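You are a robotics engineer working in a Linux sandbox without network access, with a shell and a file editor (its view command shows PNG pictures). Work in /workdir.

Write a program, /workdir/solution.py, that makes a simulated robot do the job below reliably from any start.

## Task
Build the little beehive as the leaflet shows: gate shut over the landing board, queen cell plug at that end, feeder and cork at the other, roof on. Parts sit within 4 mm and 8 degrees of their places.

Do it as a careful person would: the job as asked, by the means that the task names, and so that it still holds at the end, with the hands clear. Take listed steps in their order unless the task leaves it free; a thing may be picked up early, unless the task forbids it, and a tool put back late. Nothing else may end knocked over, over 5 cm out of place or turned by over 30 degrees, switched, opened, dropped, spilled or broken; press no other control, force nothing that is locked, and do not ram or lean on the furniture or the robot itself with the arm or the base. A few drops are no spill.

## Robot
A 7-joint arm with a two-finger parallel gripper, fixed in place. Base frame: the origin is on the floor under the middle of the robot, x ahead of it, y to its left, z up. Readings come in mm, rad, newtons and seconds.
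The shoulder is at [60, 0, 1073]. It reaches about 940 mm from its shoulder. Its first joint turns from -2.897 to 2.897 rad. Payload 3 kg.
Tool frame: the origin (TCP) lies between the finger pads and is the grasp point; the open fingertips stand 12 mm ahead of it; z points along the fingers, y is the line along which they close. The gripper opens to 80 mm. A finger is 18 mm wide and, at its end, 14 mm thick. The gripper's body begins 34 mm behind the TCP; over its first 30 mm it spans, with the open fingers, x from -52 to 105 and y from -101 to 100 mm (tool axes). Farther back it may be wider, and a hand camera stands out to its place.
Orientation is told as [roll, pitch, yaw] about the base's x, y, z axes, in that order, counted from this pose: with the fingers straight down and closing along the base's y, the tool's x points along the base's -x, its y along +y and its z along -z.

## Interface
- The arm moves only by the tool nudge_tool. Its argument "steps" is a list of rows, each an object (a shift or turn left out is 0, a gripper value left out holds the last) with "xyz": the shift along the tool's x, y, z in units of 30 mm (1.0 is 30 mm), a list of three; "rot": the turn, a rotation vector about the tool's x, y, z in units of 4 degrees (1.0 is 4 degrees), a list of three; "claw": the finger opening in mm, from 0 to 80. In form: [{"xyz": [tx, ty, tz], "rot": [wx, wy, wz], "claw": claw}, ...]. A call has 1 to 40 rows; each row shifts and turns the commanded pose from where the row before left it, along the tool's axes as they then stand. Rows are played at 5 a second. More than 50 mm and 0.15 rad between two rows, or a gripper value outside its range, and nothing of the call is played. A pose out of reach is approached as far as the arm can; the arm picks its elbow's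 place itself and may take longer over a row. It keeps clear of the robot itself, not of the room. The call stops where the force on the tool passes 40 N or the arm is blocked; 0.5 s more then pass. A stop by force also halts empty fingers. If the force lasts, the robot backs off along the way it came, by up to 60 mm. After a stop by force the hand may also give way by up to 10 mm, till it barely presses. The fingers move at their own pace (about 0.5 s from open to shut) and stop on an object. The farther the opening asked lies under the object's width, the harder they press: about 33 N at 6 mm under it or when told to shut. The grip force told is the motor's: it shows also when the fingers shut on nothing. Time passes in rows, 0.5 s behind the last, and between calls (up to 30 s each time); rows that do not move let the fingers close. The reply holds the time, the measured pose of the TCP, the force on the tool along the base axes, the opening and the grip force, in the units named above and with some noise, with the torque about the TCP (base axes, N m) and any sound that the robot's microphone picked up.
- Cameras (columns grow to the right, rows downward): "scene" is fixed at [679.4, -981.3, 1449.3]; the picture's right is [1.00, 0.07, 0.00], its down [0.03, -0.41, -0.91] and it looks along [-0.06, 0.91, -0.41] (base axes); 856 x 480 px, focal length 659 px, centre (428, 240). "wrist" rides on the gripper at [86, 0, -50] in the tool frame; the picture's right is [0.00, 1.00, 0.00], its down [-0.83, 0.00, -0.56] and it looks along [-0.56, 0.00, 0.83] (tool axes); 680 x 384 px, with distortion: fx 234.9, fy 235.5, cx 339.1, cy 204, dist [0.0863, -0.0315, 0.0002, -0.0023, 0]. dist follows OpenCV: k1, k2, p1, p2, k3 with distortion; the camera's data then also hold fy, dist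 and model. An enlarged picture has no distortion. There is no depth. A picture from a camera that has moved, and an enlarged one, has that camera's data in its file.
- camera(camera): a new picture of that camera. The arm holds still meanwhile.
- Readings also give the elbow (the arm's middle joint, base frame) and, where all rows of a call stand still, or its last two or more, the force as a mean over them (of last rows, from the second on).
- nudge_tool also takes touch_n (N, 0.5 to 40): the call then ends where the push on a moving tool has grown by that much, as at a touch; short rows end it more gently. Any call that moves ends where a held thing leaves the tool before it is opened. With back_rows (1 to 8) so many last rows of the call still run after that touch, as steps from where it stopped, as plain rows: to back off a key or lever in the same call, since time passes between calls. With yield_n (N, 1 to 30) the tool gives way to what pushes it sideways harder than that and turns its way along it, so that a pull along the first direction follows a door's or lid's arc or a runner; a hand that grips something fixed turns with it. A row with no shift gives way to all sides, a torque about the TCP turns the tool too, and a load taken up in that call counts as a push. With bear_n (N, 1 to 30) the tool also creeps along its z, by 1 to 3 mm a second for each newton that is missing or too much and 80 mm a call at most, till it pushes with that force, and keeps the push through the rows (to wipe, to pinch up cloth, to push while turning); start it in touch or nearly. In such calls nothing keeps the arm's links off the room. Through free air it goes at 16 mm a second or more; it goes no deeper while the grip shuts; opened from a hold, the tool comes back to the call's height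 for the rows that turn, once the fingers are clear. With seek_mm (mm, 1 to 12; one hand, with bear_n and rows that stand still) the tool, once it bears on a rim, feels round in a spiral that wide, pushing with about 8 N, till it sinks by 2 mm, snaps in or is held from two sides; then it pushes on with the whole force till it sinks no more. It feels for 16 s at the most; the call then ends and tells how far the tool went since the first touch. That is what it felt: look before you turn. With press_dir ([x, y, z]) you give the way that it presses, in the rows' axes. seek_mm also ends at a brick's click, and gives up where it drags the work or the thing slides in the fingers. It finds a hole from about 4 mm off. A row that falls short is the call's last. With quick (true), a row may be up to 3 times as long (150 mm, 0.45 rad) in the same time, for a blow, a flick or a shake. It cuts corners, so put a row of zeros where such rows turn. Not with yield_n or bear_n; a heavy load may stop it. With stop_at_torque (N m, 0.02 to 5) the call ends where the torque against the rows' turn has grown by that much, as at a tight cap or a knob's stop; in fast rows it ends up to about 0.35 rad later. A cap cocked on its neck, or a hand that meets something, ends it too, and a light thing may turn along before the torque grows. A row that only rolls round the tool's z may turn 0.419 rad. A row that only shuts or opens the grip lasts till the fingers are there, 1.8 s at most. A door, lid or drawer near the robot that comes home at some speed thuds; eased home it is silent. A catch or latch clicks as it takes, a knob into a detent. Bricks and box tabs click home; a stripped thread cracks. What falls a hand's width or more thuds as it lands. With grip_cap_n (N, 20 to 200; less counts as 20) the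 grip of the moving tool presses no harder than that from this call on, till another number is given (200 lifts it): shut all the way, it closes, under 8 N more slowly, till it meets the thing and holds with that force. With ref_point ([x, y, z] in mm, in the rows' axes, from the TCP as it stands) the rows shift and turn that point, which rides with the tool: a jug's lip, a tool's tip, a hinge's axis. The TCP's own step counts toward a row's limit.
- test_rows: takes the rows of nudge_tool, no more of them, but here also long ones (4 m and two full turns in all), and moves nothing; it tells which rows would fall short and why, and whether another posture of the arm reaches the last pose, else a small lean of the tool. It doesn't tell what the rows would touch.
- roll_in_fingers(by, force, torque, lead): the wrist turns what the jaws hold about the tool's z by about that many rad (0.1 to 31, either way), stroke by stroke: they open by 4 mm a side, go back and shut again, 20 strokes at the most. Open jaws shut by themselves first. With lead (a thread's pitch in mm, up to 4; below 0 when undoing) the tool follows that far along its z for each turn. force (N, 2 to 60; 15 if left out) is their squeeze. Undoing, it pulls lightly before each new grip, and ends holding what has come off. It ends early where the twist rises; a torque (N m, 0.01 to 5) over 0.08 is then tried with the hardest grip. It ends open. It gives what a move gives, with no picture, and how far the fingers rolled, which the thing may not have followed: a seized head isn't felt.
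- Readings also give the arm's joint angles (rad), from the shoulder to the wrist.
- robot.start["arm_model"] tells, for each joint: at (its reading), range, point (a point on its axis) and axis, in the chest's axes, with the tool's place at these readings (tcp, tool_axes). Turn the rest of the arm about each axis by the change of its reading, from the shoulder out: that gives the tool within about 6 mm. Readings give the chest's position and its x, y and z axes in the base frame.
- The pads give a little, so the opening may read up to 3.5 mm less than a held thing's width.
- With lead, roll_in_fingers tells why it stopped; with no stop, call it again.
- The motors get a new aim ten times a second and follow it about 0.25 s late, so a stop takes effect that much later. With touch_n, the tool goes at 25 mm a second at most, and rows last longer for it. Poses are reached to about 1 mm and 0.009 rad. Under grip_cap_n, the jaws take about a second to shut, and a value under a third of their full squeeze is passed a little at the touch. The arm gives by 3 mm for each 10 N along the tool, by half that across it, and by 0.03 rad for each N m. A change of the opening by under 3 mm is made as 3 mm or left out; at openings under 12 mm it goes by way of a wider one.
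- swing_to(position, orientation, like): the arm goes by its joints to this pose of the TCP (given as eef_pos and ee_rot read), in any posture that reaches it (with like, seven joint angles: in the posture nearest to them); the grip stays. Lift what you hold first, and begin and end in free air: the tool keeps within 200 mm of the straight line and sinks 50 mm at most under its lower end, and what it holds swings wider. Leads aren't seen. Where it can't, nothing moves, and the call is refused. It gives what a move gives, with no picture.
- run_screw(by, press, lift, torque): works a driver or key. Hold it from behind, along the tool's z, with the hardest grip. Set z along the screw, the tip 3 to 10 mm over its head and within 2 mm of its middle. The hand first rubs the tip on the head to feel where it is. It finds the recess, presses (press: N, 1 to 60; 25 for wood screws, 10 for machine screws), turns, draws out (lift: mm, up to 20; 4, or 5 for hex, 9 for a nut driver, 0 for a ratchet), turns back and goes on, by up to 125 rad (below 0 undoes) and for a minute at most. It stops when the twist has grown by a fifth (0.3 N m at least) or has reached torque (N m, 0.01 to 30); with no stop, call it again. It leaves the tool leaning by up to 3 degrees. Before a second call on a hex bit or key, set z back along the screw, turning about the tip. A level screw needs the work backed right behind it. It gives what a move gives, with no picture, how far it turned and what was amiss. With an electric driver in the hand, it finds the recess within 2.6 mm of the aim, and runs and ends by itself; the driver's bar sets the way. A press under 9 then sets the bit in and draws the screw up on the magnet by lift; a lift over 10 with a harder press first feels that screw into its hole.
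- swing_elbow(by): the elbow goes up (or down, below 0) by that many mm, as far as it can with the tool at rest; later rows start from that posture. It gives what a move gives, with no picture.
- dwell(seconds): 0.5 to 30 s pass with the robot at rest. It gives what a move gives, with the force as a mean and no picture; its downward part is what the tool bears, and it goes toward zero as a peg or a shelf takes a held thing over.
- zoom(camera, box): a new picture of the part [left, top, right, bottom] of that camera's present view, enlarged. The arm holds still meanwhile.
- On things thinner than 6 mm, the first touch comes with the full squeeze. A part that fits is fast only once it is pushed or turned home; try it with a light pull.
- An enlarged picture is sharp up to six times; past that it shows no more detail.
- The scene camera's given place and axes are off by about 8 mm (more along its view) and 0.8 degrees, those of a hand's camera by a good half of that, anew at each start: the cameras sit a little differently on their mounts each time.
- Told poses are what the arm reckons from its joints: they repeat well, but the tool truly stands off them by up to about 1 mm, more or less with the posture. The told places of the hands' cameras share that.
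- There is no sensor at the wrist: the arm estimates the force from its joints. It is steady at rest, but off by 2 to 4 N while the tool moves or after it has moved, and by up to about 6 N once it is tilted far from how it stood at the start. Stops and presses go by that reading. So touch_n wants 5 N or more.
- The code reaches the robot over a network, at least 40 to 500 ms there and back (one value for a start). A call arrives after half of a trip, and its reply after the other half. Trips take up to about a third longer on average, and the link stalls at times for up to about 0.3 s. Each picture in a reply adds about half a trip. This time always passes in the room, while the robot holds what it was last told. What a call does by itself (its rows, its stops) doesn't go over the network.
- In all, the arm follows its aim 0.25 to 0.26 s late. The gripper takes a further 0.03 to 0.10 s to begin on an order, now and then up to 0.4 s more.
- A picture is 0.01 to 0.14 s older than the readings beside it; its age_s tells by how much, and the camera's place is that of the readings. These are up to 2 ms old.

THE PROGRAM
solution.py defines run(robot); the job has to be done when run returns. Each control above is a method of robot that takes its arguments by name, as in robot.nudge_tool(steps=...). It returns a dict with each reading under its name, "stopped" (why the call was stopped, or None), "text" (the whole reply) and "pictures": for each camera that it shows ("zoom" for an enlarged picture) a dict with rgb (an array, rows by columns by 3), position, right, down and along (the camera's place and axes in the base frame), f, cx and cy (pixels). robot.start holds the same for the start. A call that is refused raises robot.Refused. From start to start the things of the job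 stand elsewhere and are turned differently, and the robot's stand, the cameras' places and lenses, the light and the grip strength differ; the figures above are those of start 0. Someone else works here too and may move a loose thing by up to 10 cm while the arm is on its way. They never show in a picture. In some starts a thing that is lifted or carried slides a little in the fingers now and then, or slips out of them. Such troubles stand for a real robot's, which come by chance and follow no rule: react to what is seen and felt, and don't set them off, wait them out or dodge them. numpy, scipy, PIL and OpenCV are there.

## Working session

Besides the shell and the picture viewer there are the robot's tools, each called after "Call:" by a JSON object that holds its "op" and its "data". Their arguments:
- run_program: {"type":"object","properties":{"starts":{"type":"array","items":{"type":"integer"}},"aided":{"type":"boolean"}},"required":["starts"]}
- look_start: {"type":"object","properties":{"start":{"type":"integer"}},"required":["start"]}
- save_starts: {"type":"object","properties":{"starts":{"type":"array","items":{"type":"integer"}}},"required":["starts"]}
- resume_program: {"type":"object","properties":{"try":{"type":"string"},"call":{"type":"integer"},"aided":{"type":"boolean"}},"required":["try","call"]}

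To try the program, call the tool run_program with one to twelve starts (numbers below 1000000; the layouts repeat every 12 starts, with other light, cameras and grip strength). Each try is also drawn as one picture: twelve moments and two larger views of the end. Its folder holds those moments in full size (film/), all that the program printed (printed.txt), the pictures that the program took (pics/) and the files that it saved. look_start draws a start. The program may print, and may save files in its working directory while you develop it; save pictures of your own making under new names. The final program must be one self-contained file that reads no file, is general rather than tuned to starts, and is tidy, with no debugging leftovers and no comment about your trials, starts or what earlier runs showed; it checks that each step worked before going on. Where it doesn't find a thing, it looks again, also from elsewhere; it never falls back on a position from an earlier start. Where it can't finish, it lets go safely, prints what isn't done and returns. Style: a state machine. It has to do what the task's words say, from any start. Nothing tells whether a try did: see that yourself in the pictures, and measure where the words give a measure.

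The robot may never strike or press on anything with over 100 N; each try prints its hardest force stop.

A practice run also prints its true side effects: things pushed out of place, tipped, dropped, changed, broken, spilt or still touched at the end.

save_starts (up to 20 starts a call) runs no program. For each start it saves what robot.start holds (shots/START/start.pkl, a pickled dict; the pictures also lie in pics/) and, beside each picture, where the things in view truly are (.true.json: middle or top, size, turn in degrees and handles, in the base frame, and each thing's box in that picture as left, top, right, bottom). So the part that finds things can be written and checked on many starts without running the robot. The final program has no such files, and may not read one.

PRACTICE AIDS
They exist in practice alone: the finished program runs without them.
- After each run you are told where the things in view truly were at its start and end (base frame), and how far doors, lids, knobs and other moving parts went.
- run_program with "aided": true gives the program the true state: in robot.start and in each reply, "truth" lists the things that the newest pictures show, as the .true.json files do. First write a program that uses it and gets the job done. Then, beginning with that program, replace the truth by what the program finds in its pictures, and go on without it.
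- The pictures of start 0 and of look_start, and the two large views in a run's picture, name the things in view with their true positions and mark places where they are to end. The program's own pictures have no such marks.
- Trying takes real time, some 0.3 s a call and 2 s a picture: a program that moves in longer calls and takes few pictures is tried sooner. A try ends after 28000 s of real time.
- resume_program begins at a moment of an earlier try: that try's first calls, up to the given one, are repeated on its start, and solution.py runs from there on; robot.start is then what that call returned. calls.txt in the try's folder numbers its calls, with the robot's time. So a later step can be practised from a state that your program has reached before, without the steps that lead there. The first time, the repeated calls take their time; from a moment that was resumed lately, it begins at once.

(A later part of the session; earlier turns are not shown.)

```bash
cd /workdir; cat src/10_geometry.py src/20_parts.py src/30_arm.py
```

```text
"""Builds the little beehive.

Lengths are in mm, angles in degrees unless a name says otherwise, and poses
are 4x4 matrices.  Every part has a solid model that is fitted to the edges in
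the wrist camera's pictures.  A state machine follows the leaflet's steps and
checks each one in a fresh picture before it goes on.
"""
import dataclasses
import functools
import heapq
import itertools

import cv2
import numpy as np
from scipy.optimize import least_squares
from scipy.spatial.transform import Rotation

# ---------------------------------------------------------------- geometry

UP = np.array([0.0, 0.0, 1.0])


def shift(x=0.0, y=0.0, z=0.0):
    pose = np.eye(4)
    pose[:3, 3] = x, y, z
    return pose


def twist(six):
    """The pose for a shift (mm) and a rotation vector (rad)."""
    pose = shift(*six[:3])
    pose[:3, :3] = Rotation.from_rotvec(six[3:]).as_matrix()
    return pose


def untwist(pose):
    return np.r_[pose[:3, 3], Rotation.from_matrix(pose[:3, :3]).as_rotvec()]


def turn(axis, degrees):
    i, j = {"x": (1, 2), "y": (2, 0), "z": (0, 1)}[axis]
    c, s = np.cos(np.radians(degrees)), np.sin(np.radians(degrees))
    pose = np.eye(4)
    pose[i, i], pose[i, j], pose[j, i], pose[j, j] = c, -s, s, c
    return pose


def inv(pose):
    back = np.eye(4)
    back[:3, :3] = pose[:3, :3].T
    back[:3, 3] = -pose[:3, :3].T @ pose[:3, 3]
    return back


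def apply(pose, points):
    return np.asarray(points, float) @ pose[:3, :3].T + pose[:3, 3]


def unit(vectors):
    return vectors / np.maximum(np.linalg.norm(vectors, axis=-1, keepdims=True), 1e-9)


def cross(a, b):
    return np.array([a[1] * b[2] - a[2] * b[1], a[2] * b[0] - a[0] * b[2], a[0] * b[1] - a[1] * b[0]])


def heading(vector):
    return np.degrees(np.arctan2(vector[1], vector[0]))


def angle_between(a, b):
    return np.degrees(np.arccos(np.clip(unit(a) @ unit(b), -1, 1)))


def apart(a, b):
    """The distance and the angle between two poses."""
    six = untwist(inv(a) @ b)
    return np.linalg.norm(six[:3]), np.degrees(np.linalg.norm(six[3:]))


def blend(a, b, share):
    """The pose on the straight way from a to b."""
    return a @ twist(untwist(inv(a) @ b) * share)


def raised(pose, height):
    return shift(z=height) @ pose


def levelled(pose):
    """The upright pose with the same place and heading."""
    return shift(*pose[:3, 3]) @ turn("z", heading(pose[:3, 0]))


class Prism:
    """A convex outline drawn out along z."""

    def __init__(self, outline, bottom, top, paint):
        self.outline, self.paint = np.array(outline, float), paint
        self.bottom, self.top = bottom, top
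        self.round = len(outline) > 4
        along = unit(np.roll(self.outline, -1, 0) - self.outline)
        sides = np.c_[along[:, 1], -along[:, 0], np.zeros(len(along))]
        self.normals = np.vstack([sides, -UP, UP])
        self.offsets = np.r_[(sides[:, :2] * self.outline).sum(1), -bottom, top]

    def edges(self):
        """Yields the two ends, the two faces' normals and whether the edge is only a limb."""
        for k, here in enumerate(self.outline):
            there = self.outline[(k + 1) % len(self.outline)]
            side = self.normals[k]
            yield np.r_[here, self.bottom], np.r_[there, self.bottom], side, -UP, False
            yield np.r_[here, self.top], np.r_[there, self.top], side, UP, False
            before = self.normals[(k - 1) % len(self.outline)]
            yield np.r_[here, self.bottom], np.r_[here, self.top], side, before, self.round

    def faces(self, spacing):
        """Yields points spread over the faces, clear of the edges, each with its normal."""
        low, high = np.r_[self.outline.min(0), self.bottom], np.r_[self.outline.max(0), self.top]
        counts = np.maximum(np.round((high - low) / spacing), 1)
        grid = [a + (b - a) * (np.arange(n) + 0.5) / n for a, b, n in zip(low, high, counts)]
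        for x, y in itertools.product(*grid[:2]):
            if (self.normals[:-2, :2] @ (x, y) < self.offsets[:-2] - 0.9).all():
                yield np.r_[x, y, self.bottom, -UP]
                yield np.r_[x, y, self.top, UP]
        for k in range(0, len(self.outline), 3 if self.round else 1):
            here, there = self.outline[k], self.outline[(k + 1) % len(self.outline)]
            count = max(1, round(np.linalg.norm(there - here) / spacing))
            for share, z in itertools.product((np.arange(count) + 0.5) / count, grid[2]):
                yield np.r_[here + share * (there - here), z, self.normals[k]]

    def distance(self, points):
        """A lower bound of the distance from the points; negative inside."""
        return (points @ self.normals.T - self.offsets).max(1)

    def hides(self, points, eye):
        """Which points have this solid between them and the eye."""
        start = points @ self.normals.T - self.offsets + 0.15
        slope = (self.normals @ eye - self.offsets + 0.15) - start
        slope[abs(slope) < 1e-9] = 1e-9
        crossing = -start / slope
        enter = np.where(slope < 0, crossing, 0).max(1)
        leave = np.where(slope > 0, crossing, 1).min(1)
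        return enter < leave


def box(x, y, z, paint=None):
    """A box from three ranges; a single number is a width about zero."""
    (x0, x1), (y0, y1), (z0, z1) = (sorted(r) if np.ndim(r) else (-r / 2, r / 2) for r in (x, y, z))
    return Prism([(x0, y0), (x1, y0), (x1, y1), (x0, y1)], z0, z1, paint)


def disc(diameter, z, paint=None, x=0.0, y=0.0):
    around = np.linspace(0, 2 * np.pi, 24, endpoint=False)
    return Prism(np.c_[np.cos(around), np.sin(around)] * diameter / 2 + (x, y), *z, paint)


class Shape:
    """A union of prisms, with points along its outer edges, round its marks and over its skin."""

    def __init__(self, solids, paint=None, marks=(), spacing=2.5):
        self.solids, self.marks = solids, marks
        rows = []
        for solid in list(solids) + list(marks):
            for a, b, first, second, limb in solid.edges():
                if solid in marks:
                    if second[2] < 1:
                        continue
                    first = UP
                count = max(1, int(round(np.linalg.norm(b - a) / spacing)))
                for share in (np.arange(count) + 0.5) / count:
                    rows.append(np.r_[a + share * (b - a), unit(b - a), first, second, limb])
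        rows = np.array(rows)
        points, first, second = rows[:, :3], rows[:, 6:9], rows[:, 9:12]
        is_mark = (first == second).all(1)
        outer = np.ones(len(rows), bool)
        for probe in (first + second, first - 0.5 * second, second - 0.5 * first):
            outer &= self.distance(points + 0.1 * probe) > 0
        rows = rows[outer | is_mark]
        self.points, self.tangents = rows[:, :3], rows[:, 3:6]
        self.first, self.second, self.limb = rows[:, 6:9], rows[:, 9:12], rows[:, 12] > 0
        self.low, self.high = self.points.min(0), self.points.max(0)
        self.middle = (self.low + self.high) / 2
        self.radius = np.linalg.norm(self.points - self.middle, axis=1).max()
        faces = [(row, solid.paint or paint) for solid in solids for row in solid.faces(3 * spacing)]
        rows = np.array([row for row, _ in faces])
        outer = self.distance(rows[:, :3] + 0.1 * rows[:, 3:]) > 0
        for mark in marks:
            outer &= mark.distance(rows[:, :3]) > 1
        self.skin, self.normals = rows[outer, :3], rows[outer, 3:]
        self.paints = np.array([name for _, name in faces])[outer]
        self.cloud = np.vstack([self.points[::2], self.skin])

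    def distance(self, points):
        return np.min([solid.distance(points) for solid in self.solids], axis=0)

    def hides(self, points, eye):
        hidden = np.zeros(len(points), bool)
        rays = points - eye
        nearest = np.clip(rays @ (self.middle - eye) / (rays * rays).sum(1), 0, 1)
        near = np.linalg.norm(eye + nearest[:, None] * rays - self.middle, axis=1) < self.radius + 2
        if near.any():
            hidden[near] = np.any([solid.hides(points[near], eye) for solid in self.solids], axis=0)
        return hidden

    def facing(self, eye):
        """Which edge points can show from the eye, if nothing is in between."""
        rays = eye - self.points
        first, second = (rays * self.first).sum(1) > 0, (rays * self.second).sum(1) > 0
        return np.where(self.limb, first != second, first | second)



def separation(a, a_pose, b, b_pose, limit):
    """How far two shapes are apart, up to the limit; negative where they overlap."""
    relative = inv(b_pose) @ a_pose
    if np.linalg.norm(apply(relative, a.middle) - b.middle) < a.radius + b.radius + limit:
        for points, shape in ((apply(relative, a.cloud), b), (apply(inv(relative), b.cloud), a)):
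            near = points[((points > shape.low - max(limit, 0)) & (points < shape.high + max(limit, 0))).all(1)]
            if len(near):
                limit = min(limit, shape.distance(near).min())
    return limit

# ---------------------------------------------------------------- the kit

SIGNS = (1, -1)
RACKS = {"wall rack": {"blue": (0,), "side": (69.8, 139.9)}, "frame rack": {"frame": (-65, 0, 65)}}
RACKED, PEGS = ("side", "blue", "entrance", "frame"), ("plug", "cork")
SMALL = ("stand", *PEGS)
FLOOR_TOP, SIDE_TOP, POST_TOP, BLOCK_TOP = 24.0, 124.0, 152.0, 30.0


def hive_shape():
    solids = [box(162, 178.2, (14, FLOOR_TOP)), box(100, (-119, -89.3), (16, FLOOR_TOP), "yellow")]
    post = [((57.3, 81), (65.3, 89.1)), ((72.3, 81), (59.3, 65.3)),
            ((51.3, 59.75), (59.3, 67.8)), ((51.3, 57.3), (80.3, 89.1))]
    for a, b, (x, y) in itertools.product(SIGNS, SIGNS, post):
        solids.append(box(np.multiply(x, a), np.multiply(y, b), (FLOOR_TOP, POST_TOP)))
    return Shape(solids, "pine")


def side_shape():
    ends = [-64.45] + [y + side for y in (-45, -15, 15, 45) for side in (-5.9, 5.9)] + [64.45]
    teeth = [box(ends[k:k + 2], 10.8, (90, 99.8)) for k in range(0, 10, 2)]
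    return Shape([box(128.9, 10.8, (0, 90))] + teeth, "green")


def entrance_shape():
    solids = [box(112.9, 10.8, (14, 127.9))]
    for a in SIGNS:
        solids += [box((13 * a, 56.45 * a), 10.8, (0, 14)),
                   box((18.8 * a, 26 * a), (-11.9, -5.4), (0, 55.7), "metal"),
                   box((13 * a, 26 * a), (-14.6, -11.9), (0, 55.7), "metal")]
    return Shape(solids, "yellow", spacing=2)


def frame_shape():
    bars = [box((49 * a, 55 * a), 14, (0, 75)) for a in SIGNS]
    return Shape(bars + [box(110, 13.9, (75, 83.8)), box(142, 9.8, (76, 83.8)),
                         box(98, 14, (0, 6)), box(98, 3, (6, 75), "wax")], "pine")


def feeder_shape():
    solids = [box(95, 15, (0, 2))]
    for a in SIGNS:
        solids += [box(99.4, (7.5 * a, 9.7 * a), (0, 83.8)), box((47.5 * a, 49.7 * a), 15, (0, 83.8)),
                   box((49.7 * a, 70.9 * a), 9.8, (76, 83.8))]
    return Shape(solids, "red")


def cover_shape():
    lips = [box((72.6 * a, 80.6 * a), 57.1, (0, 8)) for a in SIGNS]
    return Shape(lips + [box(161.2, 57.1, (8, 15.8))], "oak", [disc(12, (8, 15.8))])


def roof_shape():
    solids = [box(181, 197, (24, 27.8), "metal"), box(69.6, 15.6, (27.8, 52), "teak")]
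    for a in SIGNS:
        solids += [box((83.5 * a, 90.5 * a), 197, (0, 24)), box(167, (91.5 * a, 98.5 * a), (0, 24))]
    return Shape(solids, "rust", spacing=3)


def stand_shape():
    screws = [disc(6.3, (0, 21.5), x=15 * a, y=9 * b) for a in SIGNS for b in SIGNS]
    return Shape([box(50, (3.3 * a, 15 * a), (0, 21.5)) for a in SIGNS], "pine", screws, spacing=2)


def block_shape():
    holes = [disc(12.5, (0, 29.8), x=30 * a) for a in SIGNS]
    screws = [disc(6.3, (0, 29.8), x=52 * a, y=10.8 * a) for a in SIGNS]
    return Shape([box(120, 36, (0, 29.8))], "pine", holes + screws)


def rack_shape(width, ends):
    return Shape([box(width, ends[k:k + 2], (0, 18)) for k in range(0, len(ends), 2)], "pine", spacing=4)


SHAPES = {
    "hive": hive_shape(),
    "side": side_shape(),
    "entrance": entrance_shape(),
    "blue": Shape([box(112.9, 10.8, (0, 127.9))], "blue"),
    "gate": Shape([box(35.9, 5, (0, 89.8)), box(15.8, (-17.6, -2.5), (68, 87.7), "teak")], "metal", spacing=1.5),
    "frame": frame_shape(),
    "feeder": feeder_shape(),
    "cover": cover_shape(),
    "plug": Shape([disc(20, (0, 13.8)), disc(11, (-9.7, 0)), disc(8.2, (-24, -9.7), "cell")], "amber", spacing=1.5),
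    "cork": Shape([disc(21, (0, 11.8)), disc(11, (-10, 0))], "cork", spacing=1.5),
    "roof": roof_shape(),
    "stand": stand_shape(),
    "block": block_shape(),
    "wall rack": rack_shape(109, (-18.4, -6.5, 6.5, 63.3, 76.3, 133.2, 146.6, 214, 245, 256.4)),
    "frame rack": rack_shape(99, (-152, -140.4, -118.8, -73, -56.9, -8.1, 8.1, 56.9, 73.3, 84.7)),
    "leaflet": Shape([box(420, 2, (0, 306))], "metal", spacing=5),
}


def laid(kind, axis="x", degrees=0):
    """The pose of a thing that is tipped over like this and rests on the plane z = 0."""
    return raised(turn(axis, degrees), -apply(turn(axis, degrees), SHAPES[kind].points)[:, 2].min())


# How things stand on the table, and how else they may be met.
STANCES = {kind: np.eye(4) for kind in SHAPES}
STANCES.update(gate=laid("gate", "x", 77.5), plug=laid("plug", "x", 90), cork=laid("cork", "x", 90),
               leaflet=laid("leaflet", "x", -30))
RESTS = {kind: [stance] for kind, stance in STANCES.items()}
RESTS["gate"] += [laid("gate", "x", 100), laid("gate", "x", -90), np.eye(4)]
LEANS = {"gate": 3, "plug": 0.3, "cork": 0.3, "leaflet": 1, "side": 0.5, "entrance": 0.5, "blue": 0.5, "frame": 0.5}


def finger_solids(gap, margin=0.0):
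    steps = ((0, 14.4, -6, 12, 18), (8, 18, -10, -6, 19), (10, 20.2, -14, -10, 19), (11, 22.3, -18, -14, 20),
             (11, 25.5, -34, -18, 22))
    return [box(width + 2 * margin, np.multiply((gap / 2 + inner - margin, gap / 2 + outer + margin), a),
                (back - margin, front + margin))
            for a in SIGNS for inner, outer, back, front, width in steps]


@functools.lru_cache(None)
def hand_shape(gap):
    """The gripper in the tool frame, with its camera and the wrist behind it."""
    solids = [box(38, 202, (-64, -34)), box(58, 204, (-115, -64)), box((-53, -29), 26, (-81, -43)),
              box((70, 106), 26, (-84, -49)), box((28, 70), 12, (-100, -68)), disc(104, (-260, -115))]
    return Shape(solids + finger_solids(gap), spacing=4)


@functools.lru_cache(None)
def blind_shape(gap):
    """What the gripper hides from its own camera."""
    return Shape([box(42, 204, (-64, -32))] + finger_solids(gap, 1.5), spacing=20)
# ---------------------------------------------------------------- the arm

DOWN = turn("y", 180)
UPPER_ARM, FOREARM, WRIST_OFFSET, HAND_LENGTH, LINK_RADIUS = 326.6, 392.8, 88.0, 207.0, 62.0
FOREARM_SKEW, STRUT_OFFSET, CLOSEST_WRIST = 0.212, 70.0, 290.0
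FINGERTIP = 12.0
MAX_ROWS = 40


class Setback(Exception):
    """A step did not work out and has to be begun again."""


def tool_pose(reply):
    return shift(*reply["eef_pos"]) @ twist(
        np.r_[0, 0, 0, Rotation.from_euler("xyz", reply["ee_rot"]).as_rotvec()]) @ DOWN


def rows_through(start, poses):
    rows = []
    for a, b in zip([start] + poses, poses):
        step = untwist(inv(a) @ b)
        rows.append({"xyz": (step[:3] / 30).tolist(), "rot": (np.degrees(step[3:]) / 4).tolist()})
    return rows


def divide(start, poses, step, angle=7.5):
    """The way through the poses in steps no longer than given."""
    way = []
    for a, b in zip([start] + poses, poses):
        distance, rotation = apart(a, b)
        count = int(np.ceil(max(distance / step, rotation / angle) - 1e-6))
        way += [blend(a, b, (k + 1) / count) for k in range(count)]
    return way or poses[-1:]


class Arm:
    """Moves the tool through poses in the base frame and keeps the latest readings."""

    def __init__(self, robot):
        self.robot = robot
        self.shoulder = np.add(robot.start["chest position"], robot.start["arm_model"]["point"][0])
        self.note(robot.start)
        self.aim = self.pose

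    def note(self, reply):
        self.pose = tool_pose(reply)
        self.gap = reply["finger_gap"]
        self.force = np.array(reply["ft_force"])
        self.joints, self.elbow = np.array(reply["joint angles"]), np.array(reply["elbow"])
        self.stopped = reply["stopped"]

    def follow(self, way, rest=0, **options):
        """Plays one row for each pose; tells whether the tool got to the last."""
        way = way + way[-1:] * rest
        for first in range(0, len(way), MAX_ROWS):
            part = way[first:first + MAX_ROWS]
            start = self.aim
            self.note(self.robot.nudge_tool(steps=rows_through(start, part), **options))
            distance, rotation = apart(self.pose, part[-1])
            if self.stopped or distance > 5 or rotation > 2:
                nearest = min(divide(start, part, 0.25 if self.stopped else 50, 1),
                              key=lambda pose: np.linalg.norm(pose[:3, 3] - self.pose[:3, 3]))
                log("  off", self.polar(part[-1]), six(inv(part[-1]) @ self.pose), np.round(self.leeway(part[-1])), self.joints)
                distance, rotation = apart(self.pose, nearest)
                self.aim = nearest if self.stopped and distance < 1.5 and rotation < 1 else self.pose
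                return False
            self.aim = part[-1]
        return True

    def move(self, *poses, speed=150, rest=0, **options):
        """Goes straight from pose to pose."""
        return self.follow(divide(self.aim, list(poses), speed / 5), rest, **options)

    def go(self, *poses, **options):
        """A move that has to arrive."""
        if not self.move(*poses, **options):
            raise Setback(f"the arm did not arrive ({self.stopped or 'out of reach'})")

    def feel(self, pose, force=6, speed=20):
        """Goes straight towards the pose until something is touched."""
        length = apart(self.aim, pose)[0]
        near = blend(self.aim, pose, max(0, 1 - 9 / max(length, 1)))
        way = divide(self.aim, [near], speed / 5) if length > 9 else []
        return self.follow(way + divide(near, [pose], 1.5), touch_n=force)

    def fingers(self, opening, **options):
        self.note(self.robot.nudge_tool(steps=[{"claw": float(np.clip(opening, 0, 80))}], **options))

    def raise_elbow(self):
        """Brings the elbow back up if it has drifted to the side."""
        if np.linalg.norm(self.elbow - self.shoulder - self.posture(self.pose)[1]) > 35:
            log("  elbow", self.joints, (self.elbow - self.shoulder - self.posture(self.pose)[1]).round())
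            self.note(self.robot.swing_elbow(by=300))
            log("  elbow", self.joints, (self.elbow - self.shoulder - self.posture(self.pose)[1]).round())

    def untwine(self):
        """Takes the arm, by its joints, out of a twisted posture; the tool must be high over everything."""
        bearing, _, height, *_ = self.polar(self.pose)
        pose = self.from_polar([bearing, 560, height, 0, 0, 45])
        orientation = Rotation.from_matrix((pose @ DOWN)[:3, :3]).as_euler("xyz")
        self.note(self.robot.swing_to(position=pose[:3, 3].tolist(), orientation=orientation.tolist(),
                                      like=[np.radians(bearing), 0.1, 0, 2, 0, 1.1, -0.8]))
        self.aim = self.pose

    def posture(self, pose):
        """The wrist and the elbow, seen from the shoulder, and the axes of the forearm and of the wrist's hinge."""
        axis = pose[:3, 2]
        flange = pose[:3, 3] - HAND_LENGTH * axis - self.shoulder
        hinge = unit(cross(UP, flange))
        for _ in range(3):
            wrist = flange - WRIST_OFFSET * unit(cross(axis, hinge))
            length, left = np.linalg.norm(wrist), unit(cross(UP, wrist))
            slope = np.arccos(min(1, (FOREARM ** 2 + length ** 2 - UPPER_ARM ** 2) / (2 * FOREARM * length)))
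            link, forearm = ((np.cos(angle) * wrist + np.sin(angle) * cross(left, wrist)) / length
                             for angle in (slope, slope + FOREARM_SKEW))
            hinge = cross(forearm, axis)
            hinge = unit(hinge + (0.1 + max(0, -hinge @ left)) * left)
        return wrist, wrist - FOREARM * link, forearm, hinge

    def leeway(self, pose):
        """How far the arm is, in mm or degrees, from being stretched, from being cramped and from its last joint's stops."""
        wrist, _, forearm, hinge = self.posture(pose)
        axis, left, length = pose[:3, 2], unit(cross(UP, wrist)), np.linalg.norm(wrist)
        bend = np.degrees(np.arctan2(cross(forearm, axis) @ left, forearm @ axis))
        cramp = min(length - CLOSEST_WRIST, bend + 18, 12 + 1.5 * max(bend, 0) - np.degrees(abs(np.arcsin(axis @ left))))
        roll = self.polar(pose)[5]
        roll += (np.degrees(np.arctan2(pose[:3, 0] @ -hinge, pose[:3, 1] @ hinge)) - roll + 180) % 360 - 180
        return UPPER_ARM + FOREARM - length, cramp, 164 - abs(roll - 45)

    def links(self, pose):
        """Points along the middle of the forearm and of the strut on its left side."""
        wrist, elbow, forearm, hinge = self.posture(pose)
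        strut = wrist + STRUT_OFFSET * hinge
        return self.shoulder + np.vstack([np.linspace(wrist, elbow, 10), np.linspace(strut, strut - 150 * forearm, 5)])

    def polar(self, pose):
        """Bearing, radius, height, the lean in the frame of that bearing, and the roll about the tool."""
        offset = pose[:3, 3] - self.shoulder
        bearing = heading(offset)
        local = turn("z", -bearing) @ pose
        axis = cross(-UP, local[:3, 2])
        lean = unit(axis) * np.radians(angle_between(-UP, local[:3, 2]))
        roll = heading((inv(twist(np.r_[0, 0, 0, lean])) @ local @ DOWN)[:3, 0])
        return np.array([bearing, np.hypot(*offset[:2]), pose[2, 3], lean[0], lean[1], (roll + 135) % 360 - 135])

    def from_polar(self, values):
        bearing, radius, height, lean_x, lean_y, roll = values
        return (shift(*self.shoulder[:2]) @ turn("z", bearing) @ shift(radius, 0, height)
                @ twist([0, 0, 0, lean_x, lean_y, 0]) @ turn("z", roll) @ DOWN)

    def within_reach(self, pose, spare=12):
        """The pose, moved towards the robot or away from it as far as it has to be."""
        values = self.polar(pose)
        while self.leeway(self.from_polar(values))[1] < 0 and values[1] < 700:
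            values[1] += 10
        while self.leeway(self.from_polar(values))[0] < spare and values[1] > 300:
            values[1] -= 5
        return self.from_polar(values)

    def arc(self, start, goal):
        """Poses on a way round the shoulder that keeps the last joint within its range."""
        a, b = self.polar(start), self.polar(goal)
        change = b - a
        length = np.linalg.norm([np.radians(change[0]) * (a[1] + b[1]) / 2, change[1], change[2]])
        count = int(np.ceil(max(length / 130, abs(change[5]) / 35, np.linalg.norm(change[3:5]) / 0.4, 1e-6)))
        return [self.within_reach(self.from_polar(a + change * k / count), 6) for k in range(1, count)] + [goal]

    def can_follow(self, poses):
        """Asks the robot whether it would reach the poses, one after the other."""
        try:
            reply = self.robot.test_rows(steps=rows_through(self.aim, poses[:MAX_ROWS]))
        except self.robot.Refused:
            return False
        return "would fall short" not in reply
```

```bash
cd /workdir; cat src/40_vision.py src/50_search.py
```

```text
# ---------------------------------------------------------------- pictures

PIXEL_CENTRE = 0.5


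def camera_pose(picture):
    left, _, right = np.linalg.svd(np.c_[picture["right"], picture["down"], picture["along"]])
    pose = shift(*picture["position"])
    pose[:3, :3] = left @ right
    return pose


class Camera:
    """The wrist camera: where it is told to sit on the tool, and how it truly stands off that."""

    def __init__(self, robot, arm):
        self.robot, self.arm = robot, arm
        self.lens = robot.start["pictures"]["wrist"]
        self.size = np.array(self.lens["rgb"].shape[1::-1], float)
        self.seat = inv(arm.pose) @ camera_pose(self.lens)
        self.seats = [untwist(self.seat)]
        self.error = np.eye(4)
        self.table_tone = np.zeros(3)

    def shoot(self, points=None):
        """An enlarged picture round the points, or of nearly all that is in view."""
        low, high = np.array([70.0, 20.0]), self.size - (70, 56)
        if points is not None:
            local = apply(inv(self.arm.aim @ self.seat @ self.error), points)
            spots = local[:, :2] / np.maximum(local[:, 2:], 10) * self.lens["f"] + (self.lens["cx"], self.lens["cy"])
            low, high = (np.clip(corner, (70, 5), self.size - (70, 40)) for corner in (spots.min(0), spots.max(0)))
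        half = self.size / 2 * np.clip(((high - low) / self.size).max() * 1.08, 0.25, 0.9)
        middle = np.clip((low + high) / 2, half + 0.5, self.size - half - 0.5)
        reply = self.robot.zoom(camera="wrist", box=np.r_[middle - half, middle + half].tolist())
        view = View(reply["pictures"]["zoom"], self, self.arm.gap)
        if len(self.seats) < 14:
            self.seats.append(untwist(inv(self.arm.pose) @ view.told))
            self.seat = twist(np.mean(self.seats, axis=0))
        self.arm.aim = view.tool
        return view


class View:
    """One picture with its camera."""

    def __init__(self, picture, camera, gap):
        self.camera, self.hand = camera, blind_shape(round(gap))
        self.told = camera_pose(picture)
        self.focal = picture["f"]
        self.centre = np.array([picture["cx"], picture["cy"]]) - PIXEL_CENTRE
        self.image = cv2.GaussianBlur(picture["rgb"].astype(np.float32), (0, 0), 0.7)
        self.size = np.array(self.image.shape[1::-1])
        self.paintings = {}

    def tones(self):
        """The picture's tones, about as sharp as a chart can hold."""
        return tone(cv2.GaussianBlur(self.image, (0, 0), self.focal / 500))

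    def mask(self, bodies):
        """White where the picture shows neither the fingers nor the bodies, else black."""
        mask = np.full(self.image.shape[:2], 255, np.uint8)
        for shape, pose in [(self.hand, self.tool)] + [(body.shape, body.pose_in(self)) for body in bodies]:
            for solid in shape.solids:
                corners = apply(pose, [(x, y, z) for x, y in solid.outline for z in (solid.bottom, solid.top)])
                if apply(inv(self.pose), corners)[:, 2].min() > 5:
                    cv2.fillConvexPoly(mask, cv2.convexHull(self.project(corners)[0].astype(np.int32)), 0)
        return mask

    def painted(self, paint):
        if paint not in self.paintings:
            self.paintings[paint] = np.uint8(255 * likeness(self.tones - np.float32(self.camera.table_tone), paint))
        return self.paintings[paint]

    @property
    def pose(self):
        return self.told @ self.camera.error

    @property
    def tool(self):
        return self.told @ inv(self.camera.seat)

    def project(self, points):
        """The points' pixels, and whether they lie in the picture."""
        local = apply(inv(self.pose), points)
        spots = local[..., :2] / np.maximum(local[..., 2:], 1) * self.focal + self.centre
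        return spots, (local[..., 2] > 15) & (spots > 3).all(-1) & (spots < self.size - 4).all(-1)

    def shows(self, points, bodies):
        """Which points lie in the picture and are hidden neither by the hand nor by the bodies."""
        seen = self.project(points)[1]
        for shape, pose in [(self.hand, self.tool)] + [(body.shape, body.pose_in(self)) for body in bodies]:
            if seen.any():
                back = inv(pose)
                seen[seen] = ~shape.hides(apply(back, points[seen]), apply(back, self.pose[:3, 3]))
        return seen

    def sample(self, spots):
        spots = np.asarray(spots, np.float32)
        return cv2.remap(self.image, spots[..., 0], spots[..., 1], cv2.INTER_CUBIC, borderMode=cv2.BORDER_REPLICATE)


class Body:
    """A thing in the room.  While it is held, its pose is told in the tool frame."""

    def __init__(self, kind, pose):
        self.kind, self.shape, self.pose = kind, SHAPES[kind], pose
        self.held = False
        self.riders = []

    @property
    def middle(self):
        return apply(self.pose, self.shape.middle)

    @property
    def pivot(self):
        return shift() if self.held else shift(*self.middle)

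    def base_in(self, view):
        return view.tool if self.held else np.eye(4)

    def pose_in(self, view):
        return self.base_in(view) @ self.pose

    def put(self, pose):
        """Gives the body a new pose and takes along what is built onto it."""
        change = pose @ inv(self.pose)
        for body in [self, *self.riders]:
            body.pose = twist(untwist(change @ body.pose))

    def adjust(self, six):
        self.put(self.pivot @ twist(six) @ inv(self.pivot) @ self.pose)

# ---------------------------------------------------------------- fitting models to pictures

PROFILE_STEP = 0.5


def spread(x, y, z, about_x, about_y, about_z):
    """How unsure a pose is, in mm and degrees."""
    return np.r_[x, y, z, np.radians([about_x, about_y, about_z])]


def on_table(distance, angle):
    return spread(distance, distance, 0.2, 0.02, 0.02, angle)


class Outline:
    """The edges that a body should show in a view, and the contrast that is found across them."""

    def __init__(self, body, view, others):
        self.body, self.view = body, view
        pose = body.pose_in(view)
        seen = body.shape.facing(apply(inv(pose), view.pose[:3, 3]))
        seen[seen] = view.shows(apply(pose, body.shape.points[seen]), {body, *others})
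        self.points, self.tangents = body.shape.points[seen], body.shape.tangents[seen]
        spots, ahead = self.spots(), self.spots(0.5)
        clear = np.linalg.norm(ahead - spots, axis=1) > 0.12 * view.focal / self.local()[:, 2]
        self.points, self.tangents = self.points[clear], self.tangents[clear]

    def local(self):
        return apply(inv(self.view.pose) @ self.body.pose_in(self.view), self.points)

    def spots(self, along=0.0):
        return self.view.project(apply(self.body.pose_in(self.view), self.points + along * self.tangents))[0]

    def scan(self, reach):
        """Reads the picture across every edge point, so many pixels to both sides."""
        self.start = self.spots()
        along = unit(self.spots(0.5) - self.start)
        self.across = np.c_[-along[:, 1], along[:, 0]]
        steps = np.arange(-np.ceil(reach) - 1, np.ceil(reach) + 1.1, PROFILE_STEP)
        line = self.start[:, None] + steps[:, None] * self.across[:, None]
        left, middle, right = (self.view.sample(line + side * along[:, None]) for side in (-1.2, 0, 1.2))
        mean = (left + middle + right) / 3
        self.steps = steps[1:-1]
        self.slope = np.linalg.norm(mean[:, 2:] - mean[:, :-2], axis=2)
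        skew = np.linalg.norm(left - right, axis=2)[:, 1:-1] / 2.4
        contrast = np.maximum(self.slope - 1.2 * skew, 0) / (mean[:, 1:-1].mean(2) + 40)
        peaks = (self.slope >= np.roll(self.slope, 1, 1)) & (self.slope > np.roll(self.slope, -1, 1))
        peaks[:, [0, -1]] = False
        self.strength = np.where(peaks, contrast ** 2 / (contrast ** 2 + 0.035 ** 2), 0).astype(np.float32)

    def offsets(self, width):
        """How far across each point the likeliest edge lies, and how much it counts."""
        now = ((self.spots() - self.start) * self.across).sum(1)
        merit = self.strength * np.exp(-0.5 * ((self.steps - now[:, None]) / width) ** 2)
        rows, best = np.arange(len(now)), np.clip(merit.argmax(1), 1, len(self.steps) - 2)
        before, peak, after = (self.slope[rows, best + k] for k in (-1, 0, 1))
        fine = np.clip((before - after) / np.minimum(before - 2 * peak + after, -1e-6), -1, 1) * PROFILE_STEP / 2
        return self.steps[best] + fine - now, self.strength[rows, best]

    def rates(self, mover):
        """How the points move across their edges with the mover's pose and with the camera's."""
        local = self.local()
        pull = np.c_[self.across, -(self.across * local[:, :2]).sum(1) / local[:, 2]] * self.view.focal / local[:, 2:]
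        to_pivot = inv(mover.base_in(self.view) @ mover.pivot) @ self.view.pose
        turned = pull @ to_pivot[:3, :3].T
        return np.c_[turned, np.cross(apply(to_pivot, local), turned)], -np.c_[pull, np.cross(local, pull)]


def outlines_of(body, views, others):
    group = [body, *body.riders]
    lines = [Outline(member, view, [*others, *group]) for member in group for view in views]
    return [line for line in lines if len(line.points) >= 8]


def feel_out(body, views, others, doubt):
    """Tries many poses round the body's present one and moves it to the one with most edges."""
    lines = outlines_of(body, views, others)
    if not lines:
        return
    for line in lines:
        line.scan(1)
    rates = np.vstack([line.rates(body)[0] for line in lines]) * doubt
    reach = np.clip(2.5 * np.quantile(np.linalg.norm(rates, axis=1), 0.9), 4, 70)
    for line in lines:
        line.scan(reach)
    random = np.random.default_rng(0)
    picks = random.permutation(len(rates))[:350]
    strength, rates = np.vstack([line.strength for line in lines])[picks], rates[picks].astype(np.float32)
    strength[:, [0, -1]] = 0
    tries, width = np.vstack([np.zeros(6), random.normal(size=(4000, 6))]), 0.3
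    for _ in range(6):
        blur = max(0.8, width * reach / 8) / PROFILE_STEP
        soft = cv2.GaussianBlur(strength, (0, 1), blur) * blur * np.sqrt(2 * np.pi)
        columns = (tries.astype(np.float32) @ rates.T / PROFILE_STEP + soft.shape[1] / 2).astype(int)
        found = np.minimum(soft, 1)[np.arange(len(rates)), np.clip(columns, 0, soft.shape[1] - 1)]
        best = tries[np.argsort(0.004 * (tries ** 2).sum(1) - found.mean(1))[:40]]
        tries, width = np.vstack([best, np.repeat(best, 25, 0) + width * random.normal(size=(1000, 6))]), width * 0.6
    body.adjust(best[0] * doubt)


def settle(doubts, views, others, camera_doubt=None):
    """Least squares on the nearest edges for the poses of the bodies and, if asked, for the camera's seat."""
    bodies, camera = list(doubts), views[0].camera
    scales = np.concatenate(list(doubts.values()) + [np.zeros(6) if camera_doubt is None else camera_doubt])
    total = np.zeros(len(scales))
    for widths in ((2.0, 1.5, 1.2), (1.0, 0.8, 0.8)):
        lines = [(body, line) for body in bodies for line in outlines_of(body, views, [*others, *bodies])]
        for _, line in lines:
            line.scan(3 * widths[0])
        for width in widths:
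            matrix, vector = np.eye(len(scales)), -total
            for body, line in lines:
                offsets, weights = line.offsets(width)
                weights = weights / (1 + (offsets / (0.6 * width)) ** 2) * 2
                first = 6 * bodies.index(body)
                rates = np.zeros((len(offsets), len(scales)))
                rates[:, first:first + 6], rates[:, -6:] = line.rates(body)
                rates *= scales
                matrix, vector = matrix + rates.T @ (rates * weights[:, None]), vector + rates.T @ (offsets * weights)
            step = np.linalg.solve(matrix, vector)
            total = total + step
            for body, six in zip(bodies, (step * scales).reshape(-1, 6)):
                body.adjust(six)
            camera.error = camera.error @ twist((step * scales)[-6:])


def edge_share(body, views, others):
    """The share of the body's edges that the pictures have where they should be."""
    found = []
    for line in outlines_of(body, views, others):
        line.scan(3)
        offsets, weights = line.offsets(1.0)
        found.append(weights * np.exp(-0.5 * (offsets / 0.9) ** 2))
    return float(np.concatenate(found).mean()) if found else 0.0


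def fit(body, views, others, doubt):
    """Moves the body to where the pictures show it; tells how well it fits there."""
    feel_out(body, views, others, doubt)
    settle({body: doubt}, views, others)
    return edge_share(body, views, others)


def fit_either(body, views, others, narrow, wide, margin=0.07):
    """Fits the body within the narrow doubt, unless the wide one does better by the margin; tells whether it did."""
    start = body.pose
    share, pose = fit(body, views, others, narrow), body.pose
    body.put(start)
    if fit(body, views, others, wide) > share + margin:
        return True
    body.put(pose)
    return False


# ---------------------------------------------------------------- searching the table

CELL, LAYER = 2.5, 6.0

# Tones of upward faces relative to the table's (redness, yellowness, brightness) and how much they vary.
PAINTS = {
    "table": ((0.0, 0.0, -0.1), (0.08, 0.12, 0.35)),
    "pine": ((-0.10, -0.01, 0.44), (0.05, 0.07, 0.25)),
    "oak": ((0.01, 0.14, 0.26), (0.05, 0.08, 0.2)),
    "teak": ((0.08, 0.04, -0.21), (0.08, 0.1, 0.3)),
    "cork": ((0.0, 0.04, 0.46), (0.05, 0.07, 0.3)),
    "amber": ((-0.03, 0.98, 0.17), (0.1, 0.4, 0.6)),
    "cell": ((0.03, 0.28, 0.23), (0.07, 0.14, 0.35)),
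    "metal": ((-0.22, -0.29, 0.45), (0.09, 0.11, 0.7)),
    "green": ((-0.66, -0.17, 0.02), (0.17, 0.15, 0.6)),
    "blue": ((-0.66, -0.68, 0.07), (0.17, 0.17, 0.6)),
    "red": ((0.56, -0.14, -0.32), (0.2, 0.15, 0.6)),
    "rust": ((0.42, -0.08, -0.3), (0.2, 0.15, 0.6)),
    "yellow": ((-0.06, 0.72, 0.25), (0.1, 0.25, 0.6)),
    "wax": ((-0.1, 0.45, 0.3), (0.1, 0.2, 0.5)),
}


def tone(rgb):
    """Redness and yellowness, largely free of shading, and brightness."""
    red, green, blue = np.moveaxis(np.log(np.maximum(rgb, 0) + 4), -1, 0)
    light = (red + green + blue) / 3
    return np.stack([red - green + 0.15 * light, green - blue + 0.15 * light, light], -1)


def likeness(tones, paint):
    middle, width = np.float32(PAINTS[paint])
    return np.exp(-0.5 * (((tones - middle) / width) ** 2).sum(-1))


def paint_share(body, views, others):
    """How much of the body's skin has the right colour in the pictures."""
    found = []
    for view in views:
        pose = body.pose_in(view)
        points, normals = apply(pose, body.shape.skin), body.shape.normals @ pose[:3, :3].T
        seen = (unit(view.pose[:3, 3] - points) * normals).sum(1) > 0.25
        seen[seen] = view.shows(points[seen], {body, *others})
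        if seen.any():
            tones = tone(view.sample(view.project(points[seen])[0][None])[0]) - view.camera.table_tone
            tones[:, 2] += 0.5 * (1 - normals[seen, 2])
            found += [likeness(tones[body.shape.paints[seen] == paint], paint) for paint in set(body.shape.paints)]
    return float(np.concatenate(found).mean()) if found else 0.0


@functools.lru_cache(None)
def stencil(kind, way):
    """What shows of a resting thing from straight above: its edges, its skin and the table round it."""
    shape, rest = SHAPES[kind], RESTS[kind][way]
    eye = apply(inv(rest), 5000 * UP)
    edges = shape.facing(eye) & ~shape.hides(shape.points, eye) & (abs(shape.tangents @ rest[2, :3]) < 0.95)
    skin = (shape.normals @ rest[2, :3] > 0.4) & ~shape.hides(shape.skin, eye)
    picks = []
    for shown, points, count in ((edges, shape.points, 56), (skin, shape.skin, 32)):
        shown = np.flatnonzero(shown & (apply(rest, points)[:, 2] < POST_TOP + 5))
        picks.append(np.random.default_rng(0).permutation(shown)[:count])
    centre = shift(*-apply(rest, shape.middle)[:2]) @ rest
    low, high = apply(centre, shape.points).min(0)[:2] - 9, apply(centre, shape.points).max(0)[:2] + 9
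    ring = [(*low + (high - low) * np.array(share) / 4, 0) for share in itertools.product(range(5), repeat=2)
            if {0, 4} & set(share)]
    return (centre, apply(centre, shape.points[picks[0]]), shape.tangents[picks[0]] @ rest[:3, :3].T,
            np.vstack([apply(centre, shape.skin[picks[1]]), ring]), [*shape.paints[picks[1]], *["table"] * len(ring)])


class Chart:
    """What several views show on level planes over a square of the table, but for the known bodies."""

    def __init__(self, views, known, middle, half, table):
        self.views, self.table = views, table
        self.masks = [cv2.erode(view.mask(known), np.ones((5, 5))) for view in views]
        self.corner, self.count = np.array(middle[:2]) - half, int(2 * half / CELL)
        self.maps = {}

    def warp(self, view, image, height):
        plane = inv(view.pose) @ shift(*self.corner, self.table + height)
        lens = np.array([[view.focal, 0, view.centre[0]], [0, view.focal, view.centre[1]], [0, 0, 1]])
        matrix = lens @ (plane[:3, [0, 1, 3]] * (CELL, CELL, 1))
        return cv2.warpPerspective(image, matrix, (self.count, self.count), flags=cv2.INTER_LINEAR | cv2.WARP_INVERSE_MAP)

    def mean(self, level, draw):
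        """The mean over the views of what draw makes of each."""
        masks = [self.warp(view, mask, level * LAYER) == 255 for view, mask in zip(self.views, self.masks)]
        count = np.sum(masks, axis=0, dtype=np.float32) + 0.7
        return sum(draw(view) * mask for view, mask in zip(self.views, masks)) / count

    def painted(self, level, paint):
        if (level, paint) not in self.maps:
            self.maps[level, paint] = self.mean(
                level, lambda view: np.float32(self.warp(view, view.painted(paint), level * LAYER)) / 255)
        return self.maps[level, paint]

    def edges(self, level):
        """The strength of edges, as two maps for the cosine and the sine of twice their normal's heading."""
        def draw(view):
            flat = self.warp(view, view.tones, level * LAYER)
            dx, dy = (cv2.Sobel(flat, -1, *order, scale=0.125) for order in ((1, 0), (0, 1)))
            xx, yy, xy = (cv2.transform(a * b, np.ones((1, 3))) for a, b in ((dx, dx), (dy, dy), (dx, dy)))
            return np.array([xx - yy, 2 * xy]) / (xx + yy + 0.05 ** 2)

        if (level, "edges") not in self.maps:
            self.maps[level, "edges"] = [cv2.GaussianBlur(part, (0, 0), 0.8) for part in self.mean(level, draw)]
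        return self.maps[level, "edges"]

    def add(self, total, image, offset, weight):
        x, y = np.round(offset[:2] / CELL).astype(int)
        if max(abs(x), abs(y)) < self.count:
            rows, columns = (slice(max(0, -k), self.count - max(0, k)) for k in (y, x))
            total[rows, columns] += np.float32(weight) * image[rows.start + y:rows.stop + y, columns.start + x:columns.stop + x]

    def candidates(self, kind, way, count):
        """The likeliest poses of a thing that rests in this way."""
        centre, edges, tangents, skin, paints = stencil(kind, way)
        best, best_yaw = np.full((2, self.count, self.count), -9, np.float32)
        steps = int(np.clip(np.linalg.norm(edges[:, :2], axis=1).max() * 0.8, 24, 90))
        for yaw in np.arange(steps) * 360 / steps:
            total = np.zeros_like(best)
            for point, tangent in zip(apply(turn("z", yaw), edges), tangents):
                double = np.radians(2 * (heading(tangent) + yaw + 90))
                for image, weight in zip(self.edges(round(point[2] / LAYER)), (np.cos(double), np.sin(double))):
                    self.add(total, image, point, weight / len(edges))
            for point, paint in zip(apply(turn("z", yaw), skin), paints):
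                self.add(total, self.painted(round(point[2] / LAYER), paint), point, 1.2 / len(skin))
            best_yaw[total > best], best = yaw, np.maximum(best, total)
        for _ in range(count):
            y, x = np.unravel_index(best.argmax(), best.shape)
            yield shift(*self.corner + np.array([x, y]) * CELL, self.table) @ turn("z", best_yaw[y, x]) @ centre
            cv2.circle(best, (int(x), int(y)), 5 if kind in SMALL else 8, -9, -1)


def merit_of(body, views, others):
    """How well edges and colours bear the body's pose out: about 1 if they do, under 0.5 if not."""
    others = [other for other in others if other is not body and other not in body.riders]
    shown = max([view.shows(apply(body.pose_in(view), body.shape.points), others).sum() for view in views] + [0])
    enough = min(0.35 * len(body.shape.points), 120)
    paint = paint_share(body, views, others)
    vivid = min(1, paint / 0.3) if body.kind == "plug" else 1
    return (edge_share(body, views, others) + 0.5 * paint) * min(1, shown / enough) * vivid


def best_views(body, views, others, count):
    """The views that show most of the body."""
    points = apply(body.pose, body.shape.points[::5])
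    worth = [view.shows(points, others).mean() * view.focal / np.linalg.norm(view.pose[:3, 3] - body.middle)
             for view in views]
    return [views[k] for k in np.argsort(worth)[::-1][:count] if worth[k] > 0.1 * max(worth)]


def guesses(kind, chart, others, count):
    """Poses worth trying: in the holders that the thing belongs in, and wherever the chart suggests."""
    for other in others:
        if other.kind == "block" and kind in PEGS:
            yield from (other.pose @ shift(30 * side, 0, BLOCK_TOP) for side in SIGNS)
        if {other.kind, kind} == {"gate", "stand"} and other.pose[2, 2] > 0.9:
            yield from (levelled(other.pose) @ turn("z", yaw) for yaw in (0, 180))
        for slot, yaw in itertools.product(RACKS.get(kind, {}).get(other.kind, ()), (0, 180)):
            yield levelled(other.pose) @ turn("z", yaw) @ shift(y=-slot)
    for way in range(0 if kind in RACKS else len(RESTS[kind])):
        for pose in chart.candidates(kind, way, count + (5 if kind in SMALL else 2)):
            yield pose
            if kind in ("gate", *PEGS):
                middle = shift(*apply(pose, SHAPES[kind].middle))
                yield middle @ turn("z", 180) @ inv(middle) @ pose


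def search(kind, chart, others, count=1):
    """The things of this kind that fit the chart's views best, each with its merit."""
    tried = []
    for pose in guesses(kind, chart, others, count):
        body = Body(kind, pose)
        views = best_views(body, chart.views, others, 4)
        if not views:
            continue
        fit(body, views, others, spread(4, 4, 1.5, *[LEANS.get(kind, 0.1)] * 2, 4))
        rise = apply(body.pose, body.shape.points)[:, 2].min() - apply(pose, body.shape.points)[:, 2].min()
        gaps = {other: separation(body.shape, body.pose, other.shape, other.pose, 12) for other in others}
        if all(gap > -4 for other, gap in gaps.items() if other.kind != "block"):
            on_leaflet = any(gap < 12 for other, gap in gaps.items() if other.kind == "leaflet" and kind == "gate")
            tried.append((merit_of(body, views, others) - 0.06 * max(0, abs(rise) - 2.5) - 0.35 * on_leaflet, body))
    found = []
    for merit, body in sorted(tried, key=lambda pair: -pair[0]):
        if all(np.linalg.norm(body.middle - other.middle) > 40 for _, other in found):
            found.append((merit, body))
    return found[:count]


def face_rails(wall, views, others):
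    """Turns the entrance wall's model round if the rails show on its plain face."""
    spots = np.array([(22 * a, -5.6, z) for a in SIGNS for z in (30, 37, 44, 51)])
    yellow = []
    for side in SIGNS:
        points, found = apply(wall.pose, spots * (1, side, 1)), [0.35]
        plain = Body("blue", wall.pose)
        for view in views:
            seen = view.shows(points, [plain, *(body for body in others if body is not wall)])
            if seen.any():
                tones = tone(view.sample(view.project(points[seen])[0][None])[0]) - view.camera.table_tone
                found += list(tones[:, 1])
        yellow.append(np.mean(found))
    if yellow[0] > yellow[1]:
        wall.pose = wall.pose @ turn("z", 180)
```

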